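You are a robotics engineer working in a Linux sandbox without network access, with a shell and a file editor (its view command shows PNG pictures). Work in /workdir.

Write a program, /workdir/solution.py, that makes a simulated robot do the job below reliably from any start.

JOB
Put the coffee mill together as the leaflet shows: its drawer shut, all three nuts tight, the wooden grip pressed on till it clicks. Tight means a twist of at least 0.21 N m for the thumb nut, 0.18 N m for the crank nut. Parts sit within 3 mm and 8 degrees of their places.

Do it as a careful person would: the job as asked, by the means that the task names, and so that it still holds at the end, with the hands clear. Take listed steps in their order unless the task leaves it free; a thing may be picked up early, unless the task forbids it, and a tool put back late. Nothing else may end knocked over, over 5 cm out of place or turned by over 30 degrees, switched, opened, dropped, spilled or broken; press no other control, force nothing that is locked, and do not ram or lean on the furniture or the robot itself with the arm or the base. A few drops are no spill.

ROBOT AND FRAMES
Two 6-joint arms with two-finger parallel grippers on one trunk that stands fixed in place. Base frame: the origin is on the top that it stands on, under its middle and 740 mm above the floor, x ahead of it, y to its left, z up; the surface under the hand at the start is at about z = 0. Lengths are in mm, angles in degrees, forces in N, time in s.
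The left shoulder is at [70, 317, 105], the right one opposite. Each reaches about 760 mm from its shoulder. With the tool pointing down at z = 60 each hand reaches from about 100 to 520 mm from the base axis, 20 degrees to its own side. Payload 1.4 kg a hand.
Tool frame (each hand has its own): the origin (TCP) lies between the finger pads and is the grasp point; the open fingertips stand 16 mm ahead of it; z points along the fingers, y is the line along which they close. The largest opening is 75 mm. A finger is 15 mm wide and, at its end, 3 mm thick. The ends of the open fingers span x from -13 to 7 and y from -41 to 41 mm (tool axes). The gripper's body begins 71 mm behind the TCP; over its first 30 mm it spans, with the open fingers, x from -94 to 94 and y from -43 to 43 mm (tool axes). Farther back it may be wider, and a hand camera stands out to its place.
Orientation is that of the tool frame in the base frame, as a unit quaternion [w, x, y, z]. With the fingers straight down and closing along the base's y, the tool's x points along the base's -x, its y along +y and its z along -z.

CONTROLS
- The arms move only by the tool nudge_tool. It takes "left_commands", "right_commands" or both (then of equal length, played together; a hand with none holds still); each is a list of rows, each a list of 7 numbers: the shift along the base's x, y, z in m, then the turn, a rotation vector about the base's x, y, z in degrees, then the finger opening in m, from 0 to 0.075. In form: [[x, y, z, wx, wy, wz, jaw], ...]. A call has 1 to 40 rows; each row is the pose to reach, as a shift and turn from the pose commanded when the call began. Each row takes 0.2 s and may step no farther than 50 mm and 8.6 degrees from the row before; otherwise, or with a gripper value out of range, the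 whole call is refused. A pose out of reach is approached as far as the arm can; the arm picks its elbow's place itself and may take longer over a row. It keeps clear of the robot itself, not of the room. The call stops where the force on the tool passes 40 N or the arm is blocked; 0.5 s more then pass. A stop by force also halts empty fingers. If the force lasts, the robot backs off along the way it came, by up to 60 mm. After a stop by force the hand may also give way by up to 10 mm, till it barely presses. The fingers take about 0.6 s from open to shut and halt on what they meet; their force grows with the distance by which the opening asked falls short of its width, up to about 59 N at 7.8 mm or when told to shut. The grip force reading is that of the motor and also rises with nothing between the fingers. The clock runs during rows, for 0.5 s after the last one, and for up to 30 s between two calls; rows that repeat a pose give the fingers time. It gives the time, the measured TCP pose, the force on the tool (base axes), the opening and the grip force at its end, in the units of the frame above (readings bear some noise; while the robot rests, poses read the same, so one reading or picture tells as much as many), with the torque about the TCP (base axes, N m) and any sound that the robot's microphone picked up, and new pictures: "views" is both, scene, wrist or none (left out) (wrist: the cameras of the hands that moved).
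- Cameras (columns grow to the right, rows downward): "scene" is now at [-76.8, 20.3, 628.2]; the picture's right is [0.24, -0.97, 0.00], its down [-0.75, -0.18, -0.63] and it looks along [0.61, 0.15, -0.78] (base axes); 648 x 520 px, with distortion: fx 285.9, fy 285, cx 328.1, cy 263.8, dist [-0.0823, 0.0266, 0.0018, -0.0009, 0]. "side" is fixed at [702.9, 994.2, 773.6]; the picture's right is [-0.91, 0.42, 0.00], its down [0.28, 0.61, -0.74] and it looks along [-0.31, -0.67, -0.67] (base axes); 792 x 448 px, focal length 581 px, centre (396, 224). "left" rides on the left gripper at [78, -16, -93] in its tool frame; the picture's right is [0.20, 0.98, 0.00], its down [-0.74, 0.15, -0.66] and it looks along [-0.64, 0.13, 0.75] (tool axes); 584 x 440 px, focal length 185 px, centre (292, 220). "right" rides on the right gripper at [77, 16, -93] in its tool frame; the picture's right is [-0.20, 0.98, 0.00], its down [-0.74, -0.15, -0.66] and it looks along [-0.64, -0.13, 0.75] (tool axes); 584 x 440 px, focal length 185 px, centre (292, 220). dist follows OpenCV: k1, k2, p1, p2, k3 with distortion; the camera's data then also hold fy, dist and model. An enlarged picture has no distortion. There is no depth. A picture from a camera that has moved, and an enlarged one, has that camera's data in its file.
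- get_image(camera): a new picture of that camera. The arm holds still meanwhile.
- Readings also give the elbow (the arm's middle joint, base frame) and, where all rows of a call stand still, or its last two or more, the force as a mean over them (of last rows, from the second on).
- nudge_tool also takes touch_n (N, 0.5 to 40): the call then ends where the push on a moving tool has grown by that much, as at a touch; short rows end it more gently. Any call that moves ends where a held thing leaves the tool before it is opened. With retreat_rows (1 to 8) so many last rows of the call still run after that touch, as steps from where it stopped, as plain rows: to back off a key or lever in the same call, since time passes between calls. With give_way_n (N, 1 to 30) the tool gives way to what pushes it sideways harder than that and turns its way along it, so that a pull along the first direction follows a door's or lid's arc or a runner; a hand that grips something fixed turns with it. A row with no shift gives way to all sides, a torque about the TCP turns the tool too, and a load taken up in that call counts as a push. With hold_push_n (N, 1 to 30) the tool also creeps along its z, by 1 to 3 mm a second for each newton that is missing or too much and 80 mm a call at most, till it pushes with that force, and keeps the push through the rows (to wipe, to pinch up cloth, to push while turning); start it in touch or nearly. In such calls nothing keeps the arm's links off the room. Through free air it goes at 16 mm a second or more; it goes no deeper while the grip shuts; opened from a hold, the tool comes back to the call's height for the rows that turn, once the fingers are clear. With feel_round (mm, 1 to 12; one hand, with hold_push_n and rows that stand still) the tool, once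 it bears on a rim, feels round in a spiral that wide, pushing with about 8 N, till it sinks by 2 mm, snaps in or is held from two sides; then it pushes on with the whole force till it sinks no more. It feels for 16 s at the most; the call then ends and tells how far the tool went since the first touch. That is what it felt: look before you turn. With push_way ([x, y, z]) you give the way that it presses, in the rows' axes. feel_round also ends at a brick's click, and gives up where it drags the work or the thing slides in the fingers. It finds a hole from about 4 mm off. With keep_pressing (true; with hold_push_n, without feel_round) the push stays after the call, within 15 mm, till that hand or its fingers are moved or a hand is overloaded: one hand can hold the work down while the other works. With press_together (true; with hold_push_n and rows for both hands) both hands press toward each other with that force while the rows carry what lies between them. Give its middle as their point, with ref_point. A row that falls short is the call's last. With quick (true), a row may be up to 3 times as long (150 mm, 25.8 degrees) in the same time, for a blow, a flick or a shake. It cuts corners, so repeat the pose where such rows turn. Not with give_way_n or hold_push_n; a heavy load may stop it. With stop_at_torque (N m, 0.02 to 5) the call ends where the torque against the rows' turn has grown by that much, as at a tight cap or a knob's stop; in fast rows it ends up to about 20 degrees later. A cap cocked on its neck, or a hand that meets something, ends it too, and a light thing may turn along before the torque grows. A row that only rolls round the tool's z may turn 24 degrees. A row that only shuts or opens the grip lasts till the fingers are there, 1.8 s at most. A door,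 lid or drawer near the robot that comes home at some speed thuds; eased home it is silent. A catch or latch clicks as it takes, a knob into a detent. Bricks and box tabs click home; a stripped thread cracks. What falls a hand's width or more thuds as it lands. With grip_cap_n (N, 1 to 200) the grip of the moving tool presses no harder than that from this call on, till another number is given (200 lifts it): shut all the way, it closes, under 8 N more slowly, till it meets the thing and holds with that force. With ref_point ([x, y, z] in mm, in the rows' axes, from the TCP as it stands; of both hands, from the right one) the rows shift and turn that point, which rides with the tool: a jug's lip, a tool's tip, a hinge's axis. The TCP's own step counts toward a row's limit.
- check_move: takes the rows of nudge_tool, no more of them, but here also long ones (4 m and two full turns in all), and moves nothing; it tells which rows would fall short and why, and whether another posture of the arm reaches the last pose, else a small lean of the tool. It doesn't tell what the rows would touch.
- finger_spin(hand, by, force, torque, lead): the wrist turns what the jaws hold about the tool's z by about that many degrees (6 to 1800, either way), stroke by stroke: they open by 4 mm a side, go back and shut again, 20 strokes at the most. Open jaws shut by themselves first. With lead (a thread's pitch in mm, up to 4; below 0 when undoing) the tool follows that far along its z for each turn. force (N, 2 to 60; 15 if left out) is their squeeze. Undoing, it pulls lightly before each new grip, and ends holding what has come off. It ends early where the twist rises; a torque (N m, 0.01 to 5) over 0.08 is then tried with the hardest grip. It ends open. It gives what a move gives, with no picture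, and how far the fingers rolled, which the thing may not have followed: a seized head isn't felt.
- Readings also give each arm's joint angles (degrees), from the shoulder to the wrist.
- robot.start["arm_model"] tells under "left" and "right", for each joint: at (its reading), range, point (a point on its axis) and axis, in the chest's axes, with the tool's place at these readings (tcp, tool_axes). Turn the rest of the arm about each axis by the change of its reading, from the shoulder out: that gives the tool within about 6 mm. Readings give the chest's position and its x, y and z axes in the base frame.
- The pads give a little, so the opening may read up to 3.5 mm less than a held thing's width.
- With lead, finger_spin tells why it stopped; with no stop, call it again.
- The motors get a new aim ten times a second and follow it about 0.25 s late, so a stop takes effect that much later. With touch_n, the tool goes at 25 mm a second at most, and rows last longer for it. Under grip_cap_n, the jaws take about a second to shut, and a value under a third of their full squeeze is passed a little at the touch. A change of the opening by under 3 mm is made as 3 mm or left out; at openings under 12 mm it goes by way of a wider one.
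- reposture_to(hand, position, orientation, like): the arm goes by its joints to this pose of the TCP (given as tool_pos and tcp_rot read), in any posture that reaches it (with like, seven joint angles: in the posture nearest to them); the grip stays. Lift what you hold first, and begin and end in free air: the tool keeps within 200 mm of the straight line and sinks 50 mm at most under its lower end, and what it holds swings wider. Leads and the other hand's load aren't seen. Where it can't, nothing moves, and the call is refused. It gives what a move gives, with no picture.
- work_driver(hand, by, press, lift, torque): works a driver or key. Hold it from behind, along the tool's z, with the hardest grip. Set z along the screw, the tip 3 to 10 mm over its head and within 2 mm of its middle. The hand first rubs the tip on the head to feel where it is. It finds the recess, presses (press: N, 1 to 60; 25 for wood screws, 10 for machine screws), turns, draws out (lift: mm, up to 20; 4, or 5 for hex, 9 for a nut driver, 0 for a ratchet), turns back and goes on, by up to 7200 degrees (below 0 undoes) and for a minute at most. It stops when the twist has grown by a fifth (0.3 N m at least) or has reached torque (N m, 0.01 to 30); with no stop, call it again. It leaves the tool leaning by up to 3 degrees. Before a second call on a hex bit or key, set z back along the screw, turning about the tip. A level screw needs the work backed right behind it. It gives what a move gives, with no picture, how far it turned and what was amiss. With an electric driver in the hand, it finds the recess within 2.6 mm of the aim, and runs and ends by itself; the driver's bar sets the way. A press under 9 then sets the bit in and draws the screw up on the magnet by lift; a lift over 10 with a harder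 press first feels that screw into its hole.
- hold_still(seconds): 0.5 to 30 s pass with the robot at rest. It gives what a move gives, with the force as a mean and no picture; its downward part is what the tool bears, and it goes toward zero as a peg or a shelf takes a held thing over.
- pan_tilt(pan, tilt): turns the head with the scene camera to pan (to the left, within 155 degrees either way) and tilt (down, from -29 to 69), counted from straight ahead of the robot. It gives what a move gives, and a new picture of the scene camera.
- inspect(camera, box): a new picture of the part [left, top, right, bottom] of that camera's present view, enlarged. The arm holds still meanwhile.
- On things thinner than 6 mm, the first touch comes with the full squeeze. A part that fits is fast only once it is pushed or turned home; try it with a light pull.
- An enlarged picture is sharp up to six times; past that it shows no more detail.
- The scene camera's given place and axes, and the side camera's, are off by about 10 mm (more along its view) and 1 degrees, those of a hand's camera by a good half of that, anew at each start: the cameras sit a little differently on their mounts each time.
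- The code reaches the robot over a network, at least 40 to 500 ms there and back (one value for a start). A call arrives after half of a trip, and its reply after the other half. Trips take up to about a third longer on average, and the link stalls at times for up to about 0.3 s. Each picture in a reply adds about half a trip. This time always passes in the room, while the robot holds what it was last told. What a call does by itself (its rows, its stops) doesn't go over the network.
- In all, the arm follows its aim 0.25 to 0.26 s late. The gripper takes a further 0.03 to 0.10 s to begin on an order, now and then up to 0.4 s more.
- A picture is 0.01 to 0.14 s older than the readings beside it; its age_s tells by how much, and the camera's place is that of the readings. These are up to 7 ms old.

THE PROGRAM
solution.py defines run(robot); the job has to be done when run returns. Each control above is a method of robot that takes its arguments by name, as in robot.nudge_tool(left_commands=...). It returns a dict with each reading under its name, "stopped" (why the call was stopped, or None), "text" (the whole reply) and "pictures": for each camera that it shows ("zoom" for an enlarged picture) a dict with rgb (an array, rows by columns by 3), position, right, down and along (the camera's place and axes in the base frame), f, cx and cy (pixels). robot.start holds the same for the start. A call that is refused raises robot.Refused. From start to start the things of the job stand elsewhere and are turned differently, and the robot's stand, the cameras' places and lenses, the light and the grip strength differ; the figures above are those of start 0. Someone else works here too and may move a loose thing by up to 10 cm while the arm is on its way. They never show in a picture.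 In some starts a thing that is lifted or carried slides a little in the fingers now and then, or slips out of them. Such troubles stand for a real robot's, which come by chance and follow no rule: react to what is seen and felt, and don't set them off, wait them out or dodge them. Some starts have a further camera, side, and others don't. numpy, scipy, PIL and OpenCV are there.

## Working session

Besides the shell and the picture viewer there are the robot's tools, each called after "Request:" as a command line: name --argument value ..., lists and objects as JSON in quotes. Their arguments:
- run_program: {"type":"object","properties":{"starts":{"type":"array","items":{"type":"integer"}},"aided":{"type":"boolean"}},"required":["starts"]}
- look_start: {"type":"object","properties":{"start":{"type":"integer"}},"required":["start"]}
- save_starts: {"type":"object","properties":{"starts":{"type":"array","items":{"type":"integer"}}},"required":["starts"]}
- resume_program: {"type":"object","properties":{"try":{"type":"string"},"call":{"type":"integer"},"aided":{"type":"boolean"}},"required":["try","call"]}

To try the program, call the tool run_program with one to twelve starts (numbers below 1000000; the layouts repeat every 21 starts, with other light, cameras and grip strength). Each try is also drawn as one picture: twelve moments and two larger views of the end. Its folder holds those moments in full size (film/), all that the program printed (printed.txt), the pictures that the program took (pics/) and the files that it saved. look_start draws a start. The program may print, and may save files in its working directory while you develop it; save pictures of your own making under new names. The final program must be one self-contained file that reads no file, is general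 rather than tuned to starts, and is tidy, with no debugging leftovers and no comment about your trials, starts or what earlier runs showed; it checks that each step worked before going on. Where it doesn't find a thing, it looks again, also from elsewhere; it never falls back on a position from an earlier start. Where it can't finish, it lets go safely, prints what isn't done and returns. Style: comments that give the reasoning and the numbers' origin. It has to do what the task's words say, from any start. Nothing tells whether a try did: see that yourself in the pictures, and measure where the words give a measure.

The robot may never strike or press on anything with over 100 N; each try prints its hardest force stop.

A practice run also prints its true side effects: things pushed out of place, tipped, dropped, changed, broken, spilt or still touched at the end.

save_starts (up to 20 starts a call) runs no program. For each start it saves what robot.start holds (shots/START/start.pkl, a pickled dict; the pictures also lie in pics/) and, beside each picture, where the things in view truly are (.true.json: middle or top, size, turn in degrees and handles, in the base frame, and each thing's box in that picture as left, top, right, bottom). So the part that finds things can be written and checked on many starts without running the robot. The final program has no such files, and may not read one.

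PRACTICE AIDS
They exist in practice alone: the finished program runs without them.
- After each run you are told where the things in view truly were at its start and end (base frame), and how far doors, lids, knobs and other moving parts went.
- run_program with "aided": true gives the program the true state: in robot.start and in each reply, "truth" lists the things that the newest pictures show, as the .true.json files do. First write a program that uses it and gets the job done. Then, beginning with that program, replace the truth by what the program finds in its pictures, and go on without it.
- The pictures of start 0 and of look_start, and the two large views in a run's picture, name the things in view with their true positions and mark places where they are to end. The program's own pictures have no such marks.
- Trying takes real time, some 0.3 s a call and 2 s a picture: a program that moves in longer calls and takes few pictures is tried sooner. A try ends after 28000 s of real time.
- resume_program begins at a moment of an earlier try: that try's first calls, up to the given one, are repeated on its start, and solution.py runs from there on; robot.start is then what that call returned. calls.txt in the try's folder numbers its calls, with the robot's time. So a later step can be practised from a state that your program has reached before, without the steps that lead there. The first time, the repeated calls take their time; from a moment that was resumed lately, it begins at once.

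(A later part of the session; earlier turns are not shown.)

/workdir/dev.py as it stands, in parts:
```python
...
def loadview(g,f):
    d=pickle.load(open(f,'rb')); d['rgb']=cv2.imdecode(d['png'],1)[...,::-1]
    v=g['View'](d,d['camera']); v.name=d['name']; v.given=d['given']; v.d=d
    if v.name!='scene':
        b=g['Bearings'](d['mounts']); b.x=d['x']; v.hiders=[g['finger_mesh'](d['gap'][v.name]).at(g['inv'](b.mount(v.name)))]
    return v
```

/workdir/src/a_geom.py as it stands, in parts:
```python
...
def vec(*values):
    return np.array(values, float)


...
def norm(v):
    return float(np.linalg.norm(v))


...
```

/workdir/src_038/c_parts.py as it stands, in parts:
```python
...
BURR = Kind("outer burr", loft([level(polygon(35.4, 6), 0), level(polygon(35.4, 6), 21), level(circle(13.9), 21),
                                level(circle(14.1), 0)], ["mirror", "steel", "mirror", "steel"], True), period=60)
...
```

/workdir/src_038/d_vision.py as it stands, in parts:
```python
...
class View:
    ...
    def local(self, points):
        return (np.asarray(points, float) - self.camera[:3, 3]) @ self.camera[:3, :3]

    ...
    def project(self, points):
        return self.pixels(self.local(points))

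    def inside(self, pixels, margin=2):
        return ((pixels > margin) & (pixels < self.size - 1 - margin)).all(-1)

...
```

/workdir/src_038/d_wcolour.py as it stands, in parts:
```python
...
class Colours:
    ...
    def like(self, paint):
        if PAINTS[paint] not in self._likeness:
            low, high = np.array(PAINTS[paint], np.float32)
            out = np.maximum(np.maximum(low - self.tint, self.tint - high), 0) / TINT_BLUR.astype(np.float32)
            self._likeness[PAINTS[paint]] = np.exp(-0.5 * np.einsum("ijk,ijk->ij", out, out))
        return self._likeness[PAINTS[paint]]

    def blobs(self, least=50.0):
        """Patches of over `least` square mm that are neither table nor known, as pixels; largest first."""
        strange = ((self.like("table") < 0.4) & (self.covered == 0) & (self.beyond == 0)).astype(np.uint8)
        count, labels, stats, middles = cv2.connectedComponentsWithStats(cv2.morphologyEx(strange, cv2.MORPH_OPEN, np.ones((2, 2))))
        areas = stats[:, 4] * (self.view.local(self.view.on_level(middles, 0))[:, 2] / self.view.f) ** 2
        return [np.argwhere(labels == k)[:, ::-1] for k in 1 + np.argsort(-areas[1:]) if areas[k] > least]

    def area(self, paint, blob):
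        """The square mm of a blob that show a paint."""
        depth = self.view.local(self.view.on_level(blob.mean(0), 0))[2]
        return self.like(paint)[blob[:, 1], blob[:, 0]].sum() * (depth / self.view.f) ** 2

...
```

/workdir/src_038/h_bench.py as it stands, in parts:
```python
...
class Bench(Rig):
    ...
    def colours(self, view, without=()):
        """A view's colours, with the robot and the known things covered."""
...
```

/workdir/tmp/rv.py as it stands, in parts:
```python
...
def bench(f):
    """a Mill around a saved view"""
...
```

```bash
cd /workdir && for s in 70 64; do echo == $s; awk '/STEP 17/,/STEP 18/' runs/038_start$s/log.txt | grep -v "sight_\|sink" | cut -c1-190 | awk 'NR<6 || /TRUE|TROUB|TIGHT|screw/'; done; echo; for s in 64 73 70 71 67 69 68 84 76; do echo $s; grep TIGHT runs/038_start$s/log.txt | cut -c9-170; done
```

```text
== 70
STEP 17 tighten the crank nut #575 934s cpu 63 real 1430
  > take_thing #577 934s cpu 64 crank nut way(left lean 41 w27 score 17 extra  blk [])
  > feel_in #592 954s cpu 67 left
  > reach_crank #600 966s cpu 67 way(right lean 90 w8 score 19 extra  blk [])
  > screw #604 973s cpu 67 crank nut way(left lean 41 w27 score 41 extra 80 blk []) right
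        stroke 2 #609 985s twist 0.05 gap 26.3 turned 0.66  -40 lag [ 0.2  2.5 -2.7] -0.5 z 197.6 [-0.8 -0.  -0.8] TRUE [  2.2   1.  197. ] yaw 55 tilt 1
        stroke 8 #616 1010s twist 0.11 gap 26.6 turned 1.99  -39 lag [ 0.3  0.6 -2.3] -0.6 z 196.3 [-1.2  0.1 -0.8] TRUE [  4.4   1.  196. ] yaw -56 tilt 2
        stroke 14 #623 1035s twist 0.04 gap 26.6 turned 3.32  -40 lag [-0.6  0.4 -3.9] -0.4 z 195.0 [-1.5  0.3 -1. ] TRUE [  4.    1.9 194. ] yaw -160 tilt 2
        stroke 20 #630 1060s twist 0.05 gap 25.6 turned 4.65  -40 lag [-0.6  2.9 -4.6] -0.3 z 193.7 [-1.2  0.2 -1. ] TRUE [  4.    1.9 193. ] yaw 99 tilt 2
  TROUBLE #636 1072s the fingers lost the crank nut ['fasten_crank_nut', 'fasten', 'w', 'screw']
  > screw #648 1091s cpu 69 crank nut way(left lean 47 w27 score 44 extra 110 blk []) right
        stroke 26 #658 1130s twist 0.21 gap 27.0 turned 6.47  -54 lag [-0.   0.5 -0.9] -1.1 z 191.9 [ 0.7 -0.1 -1. ] TRUE [  0.8   1.4 191. ] yaw 157 tilt 0
        stroke 27 #661 1139s twist -0.12 gap 26.3 turned 6.71 TIGHT -32 lag [0. 0. 0.] 0.0 z 191.6 [ 1.1 -0.3 -1.2] TRUE [  0.8   1.4 191. ] yaw 78 tilt 1
        stroke 28 #664 1145s twist -0.12 gap 26.3 turned 6.74 TIGHT 44 lag [0. 0. 0.] 0.0 z 191.4 [ 2.4 -0.2 -1.3] TRUE [ -0.1   0.9 191. ] yaw 67 tilt 0
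== 64
STEP 17 tighten the crank nut #646 1022s cpu 77 real 1552
  > swing_crank #648 1022s cpu 78 crank nut
  > reach_crank #648 1022s cpu 78 way(left lean 50 w8 score 40 extra  blk [])
  > reach_crank #658 1037s cpu 80 way(left lean 50 w8 score 30 extra  blk [])
  > reach_crank #668 1052s cpu 81 way(right lean 70 w8 score 40 extra  blk [])
  > screw #722 1130s cpu 85 crank nut way(left lean 41 w27 score 45 extra 110 blk []) right
        stroke 2 #727 1145s twist 0.06 gap 26.9 turned 0.91  -55 lag [ 0.2  1.6 -2.1] -0.3 z 197.7 [ 0.8 -0.4 -0.8] TRUE [  1.7   1.1 197. ] yaw 82 tilt 1
        stroke 8 #734 1176s twist 0.02 gap 26.7 turned 2.74  -55 lag [-0.4  1.1 -1.9] -0.1 z 195.9 [ 0.1 -0.4 -0.9] TRUE [  2.7   1.1 195. ] yaw 148 tilt 1
        stroke 14 #741 1206s twist 0.10 gap 26.2 turned 4.56  -54 lag [ 0.2  1.5 -2.2] -0.5 z 194.1 [ 0.1 -0.5 -1.1] TRUE [  3.7   0.1 193. ] yaw -146 tilt 2
        stroke 20 #751 1246s twist 0.19 gap 26.7 turned 6.39  -54 lag [-0.6 -0.5 -1.4] -1.1 z 192.2 [ 0.2 -0.2 -0.7] TRUE [  2.7   1.1 191. ] yaw -77 tilt 1
        stroke 22 #756 1260s twist -0.11 gap 26.9 turned 6.70 TIGHT 51 lag [0. 0. 0.] 0.0 z 191.6 [ 1.3  0.4 -0.6] TRUE [  2.7   1.1 191. ] yaw -173 tilt 1
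        stroke 23 #759 1264s twist -0.05 gap 26.9 turned 6.71 TIGHT 50 lag [0. 0. 0.] 0.0 z 191.6 [ 1.3  0.8 -0.7] TRUE [  1.6   2.1 191. ] yaw -177 tilt 1

64
stroke 24 #450 665s twist -0.07 gap 27.9 turned 6.05 TIGHT 23 lag [0. 0. 0.] 0.0 z 94.8  TRUE [-60.2   1.   95. ] yaw -156 tilt 0
stroke 25 #453 668s twist -0.08 gap 28.6 turned 6.06 TIGHT 43 lag [0. 0. 0.] 0.0 z 94.8  TRUE [-60.2   1.   95. ] yaw -159 tilt 0
stroke 27 #537 865s twist -0.14 gap 27.9 turned 6.10 TIGHT -9 lag [0. 0. 0.] 0.0 z 94.8  TRUE [59.8  0.1 95. ] yaw -151 tilt 0
stroke 28 #540 869s twist -0.13 gap 28.8 turned 6.11 TIGHT 38 lag [0. 0. 0.] 0.0 z 94.7  TRUE [59.8 -0.9 95. ] yaw -153 tilt 0
stroke 22 #756 1260s twist -0.11 gap 26.9 turned 6.70 TIGHT 51 lag [0. 0. 0.] 0.0 z 191.6 [ 1.3  0.4 -0.6] TRUE [  2.7   1.1 191. ] yaw -173 tilt 1
stroke 23 #759 1264s twist -0.05 gap 26.9 turned 6.71 TIGHT 50 lag [0. 0. 0.] 0.0 z 191.6 [ 1.3  0.8 -0.7] TRUE [  1.6   2.1 191. ] yaw -177 tilt 1
73
stroke 35 #572 862s twist -0.07 gap 28.7 turned 6.08 TIGHT -9 lag [0. 0. 0.] 0.0 z 94.8  TRUE [-60.5   0.4  95. ] yaw -162 tilt 0
stroke 36 #575 865s twist -0.08 gap 28.3 turned 6.09 TIGHT 27 lag [0. 0. 0.] 0.0 z 94.7  TRUE [-60.5   0.4  95. ] yaw -166 tilt 0
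stroke 18 #633 1016s twist 0.01 gap 28.0 turned 6.07 TIGHT 19 lag [0. 0. 0.] 0.0 z 94.9  TRUE [59.4  0.2 95. ] yaw -86 tilt 0
stroke 19 #636 1020s twist -0.08 gap 28.6 turned 6.07 TIGHT 58 lag [0. 0. 0.] 0.0 z 94.8  TRUE [59.4  0.2 95. ] yaw -85 tilt 0
stroke 21 #798 1343s twist -0.07 gap 26.2 turned 6.68 TIGHT -50 lag [0. 0. 0.] 0.0 z 192.7 [ 2.2 -0.8 -0.7] TRUE [ -0.5   1.4 191. ] yaw 131 tilt 0
stroke 22 #801 1349s twist -0.05 gap 26.3 turned 6.72 TIGHT 40 lag [0. 0. 0.] 0.0 z 192.5 [ 2.9 -1.2 -0.7] TRUE [ -1.    0.5 191. ] yaw 130 tilt 1
70
stroke 35 #393 616s twist -0.15 gap 28.8 turned 6.10 TIGHT -17 lag [0. 0. 0.] 0.0 z 94.8  TRUE [-60.4   0.5  95. ] yaw 99 tilt 0
stroke 36 #396 619s twist -0.18 gap 28.1 turned 6.11 TIGHT 26 lag [0. 0. 0.] 0.0 z 94.7  TRUE [-60.4   0.5  95. ] yaw 99 tilt 0
stroke 27 #458 774s twist 0.07 gap 28.8 turned 6.07 TIGHT 9 lag [0. 0. 0.] 0.0 z 94.8  TRUE [59.9  0.1 95. ] yaw -98 tilt 0
stroke 28 #461 778s twist -0.16 gap 28.8 turned 6.07 TIGHT 39 lag [0. 0. 0.] 0.0 z 94.7  TRUE [60.8  0.5 95. ] yaw -99 tilt 0
stroke 27 #661 1139s twist -0.12 gap 26.3 turned 6.71 TIGHT -32 lag [0. 0. 0.] 0.0 z 191.6 [ 1.1 -0.3 -1.2] TRUE [  0.8   1.4 191. ] yaw 78 tilt 1
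stroke 28 #664 1145s twist -0.12 gap 26.3 turned 6.74 TIGHT 44 lag [0. 0. 0.] 0.0 z 191.4 [ 2.4 -0.2 -1.3] TRUE [ -0.1   0.9 191. ] yaw 67 tilt 0
71
stroke 18 #479 714s twist -0.11 gap 28.9 turned 6.06 TIGHT 22 lag [0. 0. 0.] 0.0 z 94.9  TRUE [-59.5   0.3  95. ] yaw -27 tilt 0
stroke 19 #482 718s twist -0.04 gap 28.2 turned 6.06 TIGHT 59 lag [0. 0. 0.] 0.0 z 94.8  TRUE [-59.8   1.3  95. ] yaw -30 tilt 0
stroke 27 #549 894s twist -0.25 gap 28.9 turned 6.11 TIGHT -8 lag [0. 0. 0.] 0.0 z 94.8  TRUE [59.4 -0.2 95. ] yaw -52 tilt 0
stroke 28 #552 898s twist -0.07 gap 27.9 turned 6.12 TIGHT 36 lag [0. 0. 0.] 0.0 z 94.7  TRUE [59.4 -0.2 95. ] yaw -52 tilt 0
stroke 20 #746 1236s twist -0.08 gap 26.2 turned 6.66 TIGHT 46 lag [0. 0. 0.] 0.0 z 191.4 [ 2.3 -0.5  0.3] TRUE [ -0.4  -1.7 191. ] yaw -68 tilt 1
stroke 21 #749 1242s twist 0.07 gap 26.2 turned 6.71 TIGHT 40 lag [0. 0. 0.] 0.0 z 191.4 [ 3.1 -0.9 -0.1] TRUE [  0.5  -1.3 191. ] yaw -75 tilt 1
67
stroke 31 #392 632s twist 0.13 gap 28.6 turned 6.07 TIGHT -4 lag [0. 0. 0.] 0.0 z 94.9  TRUE [-59.9  -0.3  95. ] yaw -110 tilt 0
stroke 32 #395 636s twist -0.18 gap 28.8 turned 6.07 TIGHT 33 lag [0. 0. 0.] 0.0 z 94.7  TRUE [-59.9  -0.3  95. ] yaw -113 tilt 0
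stroke 18 #457 790s twist -0.18 gap 28.3 turned 6.03 TIGHT 44 lag [0. 0. 0.] 0.0 z 94.8  TRUE [59.7 -0.7 95. ] yaw -15 tilt 0
stroke 19 #460 794s twist -0.13 gap 28.8 turned 6.04 TIGHT 58 lag [0. 0. 0.] 0.0 z 94.8  TRUE [59.7 -0.7 95. ] yaw -17 tilt 0
stroke 21 #666 1180s twist 0.01 gap 26.9 turned 6.68 TIGHT -53 lag [0. 0. 0.] 0.0 z 192.4 [-4.  -1.9  0. ] TRUE [  2.5  -1.2 191. ] yaw 129 tilt 1
stroke 22 #669 1185s twist -0.06 gap 26.2 turned 6.69 TIGHT 48 lag [0. 0. 0.] 0.0 z 192.1 [-6.1 -2.7  0. ] TRUE [  1.7  -0.6 191. ] yaw 127 tilt 1
69
stroke 35 #473 836s twist -0.05 gap 28.2 turned 6.08 TIGHT -9 lag [0. 0. 0.] 0.0 z 94.8  TRUE [-59.9   0.6  95. ] yaw 9 tilt 0
stroke 36 #476 841s twist -0.08 gap 28.2 turned 6.09 TIGHT 26 lag [0. 0. 0.] 0.0 z 94.7  TRUE [-59.9   0.6  95. ] yaw 9 tilt 0
stroke 18 #553 1023s twist -0.06 gap 28.0 turned 6.03 TIGHT 42 lag [0. 0. 0.] 0.0 z 94.8  TRUE [60.2  0.8 95. ] yaw -152 tilt 0
stroke 19 #556 1028s twist -0.20 gap 28.6 turned 6.03 TIGHT 59 lag [0. 0. 0.] 0.0 z 94.8  TRUE [60.2  0.8 95. ] yaw -153 tilt 0
stroke 21 #741 1417s twist -0.06 gap 26.2 turned 6.62 TIGHT -32 lag [0. 0. 0.] 0.0 z 191.8 [-1.9 -0.5 -1.3] TRUE [  1.9  -0.6 191. ] yaw -141 tilt 1
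stroke 22 #745 1425s twist 0.01 gap 26.4 turned 6.72 TIGHT 22 lag [0. 0. 0.] 0.0 z 191.5 [-4.3 -2.1 -0. ] TRUE [  1.9  -0.6 191. ] yaw -174 tilt 1
68
stroke 35 #385 684s twist -0.06 gap 27.8 turned 6.08 TIGHT 12 lag [0. 0. 0.] 0.0 z 94.8  TRUE [-60.3  -0.   95. ] yaw -93 tilt 0
stroke 36 #388 688s twist -0.08 gap 28.6 turned 6.09 TIGHT 26 lag [0. 0. 0.] 0.0 z 94.7  TRUE [-60.3  -0.   95. ] yaw -97 tilt 0
stroke 18 #444 843s twist -0.08 gap 28.1 turned 6.07 TIGHT 29 lag [0. 0. 0.] 0.0 z 94.8  TRUE [59.9 -0.2 95. ] yaw -166 tilt 0
stroke 19 #447 847s twist -0.09 gap 28.1 turned 6.08 TIGHT 58 lag [0. 0. 0.] 0.0 z 94.8  TRUE [59.9 -0.2 95. ] yaw -168 tilt 0
stroke 39 #689 1318s twist -0.05 gap 26.2 turned 6.67 TIGHT 44 lag [0. 0. 0.] 0.0 z 191.6 [-0.3  0.6  1.8] TRUE [  3.3  -0.6 191. ] yaw 69 tilt 2
stroke 40 #693 1323s twist 0.03 gap 27.0 turned 6.68 TIGHT 57 lag [0. 0. 0.] 0.0 z 191.6 [-0.8  1.3  0. ] TRUE [  3.3  -0.6 191. ] yaw 69 tilt 1
84
stroke 35 #382 576s twist -0.11 gap 28.5 turned 6.09 TIGHT -9 lag [0. 0. 0.] 0.0 z 94.8  TRUE [-59.9   0.1  95. ] yaw -91 tilt 0
stroke 36 #385 581s twist -0.10 gap 28.9 turned 6.10 TIGHT 28 lag [0. 0. 0.] 0.0 z 94.7  TRUE [-59.9   0.1  95. ] yaw -93 tilt 0
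stroke 53 #489 829s twist -0.13 gap 28.1 turned 6.15 TIGHT -18 lag [0. 0. 0.] 0.0 z 94.7  TRUE [60.4  0.5 95. ] yaw -159 tilt 0
stroke 54 #492 834s twist -0.08 gap 28.1 turned 6.16 TIGHT 18 lag [0. 0. 0.] 0.0 z 94.6  TRUE [60.4  0.5 95. ] yaw -159 tilt 0
stroke 39 #730 1281s twist -0.01 gap 26.6 turned 6.75 TIGHT -26 lag [0. 0. 0.] 0.0 z 191.9 [ 1.  -0.5  0.7] TRUE [  0.9  -1.7 191. ] yaw -81 tilt 1
stroke 40 #733 1285s twist -0.08 gap 26.6 turned 6.76 TIGHT 28 lag [0. 0. 0.] 0.0 z 191.7 [ 1.3 -0.6  0.5] TRUE [  0.9  -1.7 191. ] yaw -83 tilt 1
76
stroke 43 #385 616s twist -0.09 gap 28.9 turned 6.11 TIGHT 4 lag [0. 0. 0.] 0.0 z 94.7  TRUE [-60.1  -0.2  95. ] yaw 125 tilt 0
stroke 44 #388 620s twist -0.21 gap 28.5 turned 6.12 TIGHT 23 lag [0. 0. 0.] 0.0 z 94.7  TRUE [-60.1  -0.2  95. ] yaw 124 tilt 0
stroke 18 #444 775s twist -0.09 gap 28.5 turned 6.04 TIGHT 36 lag [0. 0. 0.] 0.0 z 94.8  TRUE [60.3  0.1 95. ] yaw 179 tilt 0
stroke 19 #447 779s twist -0.13 gap 28.9 turned 6.05 TIGHT 58 lag [0. 0. 0.] 0.0 z 94.8  TRUE [60.3  0.1 95. ] yaw 177 tilt 0
stroke 21 #676 1186s twist -0.11 gap 27.0 turned 6.63 TIGHT -29 lag [0. 0. 0.] 0.0 z 192.1 [ 1.7 -1.1 -0.4] TRUE [  0.2   1.9 191. ] yaw -167 tilt 1
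stroke 22 #679 1192s twist -0.06 gap 26.3 turned 6.66 TIGHT 43 lag [0. 0. 0.] 0.0 z 191.9 [ 2.1 -1.2 -0.6] TRUE [  0.2   1.9 191. ] yaw -168 tilt 0
```

```bash
cd /workdir && sed -n 1,75p src/d_wcolour.py; cat tmp/rv.py; grep -n "FOUND\|confirm\|find_all\|TROUBLE\|!!" runs/038_start78/log.txt | head -50 | cut -c1-150
```

```text
# --------------------------------------------------------------------------------------
# Colour. Light and colour cast differ from camera to camera, so a pixel's tint (log red/green,
# log blue/green, log green) is counted from the table's. Each paint is the box of tints that
# its faces were measured to have.
# --------------------------------------------------------------------------------------

DARK = ((0.07, 0.07, -1.6), (0.15, 0.15, -0.45))
PALE_WOOD = ((0.20, -0.27, -0.8), (0.40, -0.12, 0.4))
YELLOW = ((0.10, -0.60, -0.8), (0.38, -0.25, 0.7))
PAINTS = {"table": ((-0.02, -0.03, -1.0), (0.035, 0.035, 0.5)),
          "black": DARK, "iron": DARK, "plinth": DARK,
          "steel": ((0.07, 0.07, -0.3), (0.14, 0.14, 0.6)),
          "mirror": ((-0.02, -0.02, -1.0), (0.045, 0.045, -0.25)),      # bright steel mirrors the table in its sides
          "white": ((0.065, -0.02, -0.5), (0.14, 0.06, 0.6)),
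          "beech": PALE_WOOD, "oak": PALE_WOOD,
          "brass": YELLOW, "bronze": YELLOW,
          "walnut": ((0.22, -0.14, -1.4), (0.45, 0.03, -0.25)),
          "red": ((0.50, -0.02, -1.7), (1.20, 0.15, -0.4)),
          "blue": ((-0.40, 0.30, -0.9), (-0.05, 0.80, 0.3))}
TINT_BLUR = vec(0.03, 0.03, 0.15)


def tints(view):
    logs = np.log(cv2.GaussianBlur(view.rgb.astype(np.float32), (0, 0), 1.0) + 6)
    return np.dstack([logs[..., 0] - logs[..., 1], logs[..., 2] - logs[..., 1], logs[..., 1]])


def table_tint(view):
    """The table is the greenest of the picture's common tints."""
    tint = tints(view)[::4, ::4].reshape(-1, 3)
    counts, reds, blues = np.histogram2d(tint[:, 0], tint[:, 1], 100, [[-0.5, 0.5], [-0.6, 0.4]])
    counts = ndimage.gaussian_filter(counts, 1.5)
    peaks = np.argwhere((counts == ndimage.maximum_filter(counts, 7)) & (counts > 0.06 * counts.max()))
    red, blue = peaks[peaks.sum(1).argmin()]
    return np.median(tint[np.abs(tint[:, :2] - (reds[red], blues[blue]) - 0.005).max(1) < 0.03], 0)


def fill(mask, view, points, faces=None, grow=0.0):
    """Mark where a mesh, or else the hull of some points, shows in a view, `grow` mm wider."""
    local = view.local(points)
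    ahead = local[:, 2] > 15
    if ahead.sum() < 3:
        return
    at = np.round(np.clip(view.pixels(local), -5000, 5000)).astype(np.int32)
    width = int(min(2 * grow * view.f / np.median(local[ahead, 2]), 200))
    for corners in [cv2.convexHull(at[ahead])] if faces is None else at[faces[ahead[faces].all(1)]]:
        cv2.fillConvexPoly(mask, corners, 1)
        if width > 1:
            cv2.polylines(mask, [corners], True, 1, width)


class Colours:
    """What the pixels of a view look like. Those of `covered` tell nothing, since the robot or a
    known thing shows there; those of `beyond` lie past the table's edge."""

    def __init__(self, view, table):
        self.view, self.tint, self._likeness = view, tints(view) - table, {}
        # The table is brighter in some places than in others.
        sample = self.tint[::6, ::6].reshape(-1, 3)
        self.tint[..., 2] -= np.median(np.r_[np.zeros(300), sample[np.abs(sample[:, :2]).max(1) < 0.04, 2]])
        self.covered, self.beyond = view.blind.copy(), np.ones_like(view.blind)
        green = cv2.findNonZero(cv2.morphologyEx((self.like("table") > 0.7).astype(np.uint8), cv2.MORPH_OPEN, np.ones((7, 7))))
        self.table_hull = np.zeros((0, 2), np.int32) if green is None else cv2.convexHull(green)[:, 0]
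        if len(self.table_hull):
            cv2.fillConvexPoly(self.beyond, self.table_hull, 0)

    def like(self, paint):
        if PAINTS[paint] not in self._likeness:
            low, high = np.array(PAINTS[paint], np.float32)
            out = np.maximum(np.maximum(low - self.tint, self.tint - high), 0) / TINT_BLUR.astype(np.float32)
            self._likeness[PAINTS[paint]] = np.exp(-0.5 * np.einsum("ijk,ijk->ij", out, out))
        return self._likeness[PAINTS[paint]]

from tmp.fake import *
def bench(f):
    """a Mill around a saved view"""
    v=dev.loadview(g,f); d=v.d; b=Mill.__new__(Mill); b.robot=None; b.refuted=[]; b.shunned=[]; b.table=None; b.bearings=Bearings(d['mounts']); b.bearings.x=d['x'].copy(); b.bearings.P=d['P'].astype(float)
    b.arms={s:Arm(s,b) for s in SIDES}
    for s,a in b.arms.items(): a.q=d['q'][s]; a.gap=d['gap'][s]
    K={k.name:k for k in g.values() if isinstance(k,Kind)}; b.things=[Thing(K[n],T,b) for n,T in d['things']]
    run=os.path.dirname(f); b.table_tints={}
    for x in sorted(glob.glob(run+'/v0[0-3]?.pkl')):
        w=dev.loadview(g,x)
        if w.name not in b.table_tints and w.f<300: b.table_tints[w.name]=table_tint(w)
    b.blank_arms(v); b.look=lambda *a,**k:v; b.given=lambda n:v.given
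    return b,v
6:      FOUND mill case [ 374.4 -273.1   54.5] 51 v5
7:      FOUND spindle's block [ 204.9 -144.9   12.8] 34 v7
17:  > find_all #37 58s cpu 6 
18:      FOUND spindle's block [ 205.2 -143.7   12.8] 34 v19
19:      FOUND thrust washer [ 151.2 -197.3    4. ] 0 v19
20:      FOUND drawer [ 521.4 -328.9   21.8] 146 v20
21:      FOUND hopper cover [ 636.7 -251.2    8. ] 0 v20
22:      FOUND grind ring [ 431.  -133.5    6. ] 0 v22
23:      FOUND lock ring [ 370.7 -110.2    4. ] 0 v22
24:      FOUND crank nut [489.6 -45.8  10.2] 0 v22
25:      FOUND wooden grip [127.1 -38.3  13.5] 28 v23
26:      FOUND crank arm [ 579.2 -100.2   14. ] -31 v24
27:      FOUND thumb nut [267.4  13.7   6.9] 0 v25
28:      FOUND thumb nut [ 137.8 -270.2    6.9] 0 v26
29:      FOUND cone burr [  74.5 -166.8   11. ] 0 v26
30:      FOUND sleeve [  16.7 -142.8   13.5] 0 v27
31:  > confirm #47 58s cpu 13 drawer
33:      FOUND hopper [ 477.9 -468.    29.1] 138 v30
34:  > confirm #53 80s cpu 14 grind ring
36:   !! #89 152s nudge_tool stopped in row 4 (right hand): the force on the tool passed its limit at 52 N (the readings are from after the stop); the
37:   !! #103 188s nudge_tool stopped in row 27 (right hand): the force on the tool passed its limit at 40 N (the readings are from after the stop); t
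38:  TROUBLE #148 276s not found: outer burr ['survey', 'w', 'find_all']
52:  > find_all #179 321s cpu 35 
53:      FOUND spindle's block [ 205.8 -143.9   12.8] 34 v101
54:      FOUND thrust washer [ 151.5 -197.1    4. ] 0 v101
55:      FOUND drawer [ 520.8 -330.7   21.8] 146 v102
56:      FOUND hopper cover [ 636.5 -253.6    8. ] 0 v102
57:      FOUND grind ring [ 431.5 -134.8    6. ] 0 v104
58:      FOUND lock ring [ 371.4 -111.2    4. ] 0 v104
59:      FOUND crank nut [490.6 -47.5  10.2] 0 v104
60:      FOUND wooden grip [128.2 -38.   13.5] 28 v105
61:      FOUND crank arm [ 579.9 -102.4   14. ] -31 v106
62:      FOUND thumb nut [268.8  13.2   6.9] 0 v107
63:      FOUND thumb nut [ 137.8 -270.     6.9] 0 v108
64:      FOUND cone burr [  74.9 -166.3   11. ] 0 v108
65:      FOUND sleeve [  17.3 -142.    13.5] 0 v109
66:  > confirm #189 321s cpu 42 drawer
68:      FOUND hopper [ 477.3 -469.3   29.1] 137 v112
69:  > confirm #196 343s cpu 43 grind ring
71:  > confirm #201 351s cpu 45 thumb nut
73:   !! #228 408s nudge_tool stopped in row 35 (right hand): the force on the tool passed its limit at 53 N (the readings are from after the stop); t
74:  TROUBLE #277 508s not found: outer burr ['survey', 'w', 'find_all']
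88:  > find_all #308 552s cpu 61 
89:      FOUND spindle's block [ 206.3 -143.9   12.8] 34 v174
90:      FOUND thrust washer [ 151.8 -197.     4. ] 0 v174
91:      FOUND drawer [ 520.7 -331.6   21.8] 145 v175
92:      FOUND hopper cover [ 636.4 -255.     8. ] 0 v175
93:      FOUND grind ring [ 432.  -135.6    6. ] 0 v177
94:      FOUND lock ring [ 371.9 -111.7    4. ] 0 v177
95:      FOUND crank nut [491.3 -48.3  10.2] 0 v177
```

```bash
cd /workdir && cat > tmp/t1.py <<'E'
from tmp.rv import *
P=vec(737,-454,10); tiles=[]
for n in range(28,100):
    f='runs/038_start78/v%03d.pkl'%n
    v=dev.loadview(g,f)
    if v.f>300: continue
    at=v.project(P[None])[0]
    if not v.inside(at[None],10)[0] or v.local(P[None])[0,2]<20: continue
    b,v=bench(f); c=b.colours(v); x,y=at.astype(int)
    if v.blind[y,x]: print(n,v.name,'blind'); continue
    s=np.s_[max(y-20,0):y+20,max(x-20,0):x+20]
    L=c.tint[...,2]; bg=cv2.medianBlur(np.clip(L*50+128,0,255).astype(np.uint8),21).astype(np.float32); d=(L*50+128-bg)/50
    print(n,v.name,'dist %.0f'%norm(v.local(P[None])[0]),'min table %.2f'%c.like('table')[y-6:y+7,x-6:x+7].min(),'contrast %.2f %.2f'%(d[y-6:y+7,x-6:x+7].min(),d[y-6:y+7,x-6:x+7].max()),'beyond',c.beyond[y,x],'cov',c.covered[y,x],[ (len(bl),round(c.area('steel',bl))) for bl in c.blobs() if norm(bl.mean(0)-at)<12],BURR.paint,round(BURR.paint_area))
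    t=np.zeros((40,40,3),np.uint8); im=v.rgb[s]; t[:im.shape[0],:im.shape[1]]=im; tiles.append(cv2.resize(t,(160,160),interpolation=cv2.INTER_NEAREST))
cv2.imwrite('tmp/a.png',np.hstack(tiles[:8])[...,::-1])
E
./py tmp/t1.py
```

```text
29 right dist 416 min table 0.06 contrast -1.17 0.09 beyond 0 cov 0 [(20, 0), (10, 0)] steel 440
31 scene blind
33 right dist 531 min table 0.24 contrast -0.87 0.24 beyond 0 cov 0 [] steel 440
34 scene blind
35 right dist 428 min table 0.35 contrast -1.07 0.23 beyond 0 cov 0 [] steel 440
37 scene blind
38 right dist 389 min table 0.49 contrast -0.45 0.42 beyond 0 cov 0 [] steel 440
39 scene blind
40 right dist 487 min table 0.29 contrast -0.77 0.41 beyond 0 cov 0 [] steel 440
42 scene blind
43 right dist 608 min table 0.15 contrast -0.34 0.28 beyond 0 cov 1 [] steel 440
45 scene blindTraceback (most recent call last):
  File "/workdir/tmp/t1.py", line 9, in <module>
    b,v=bench(f); c=b.colours(v); x,y=at.astype(int)
                    ~~~~~~~~~^^^
  File "h_bench", line 128, in colours
KeyError: 'left'
```

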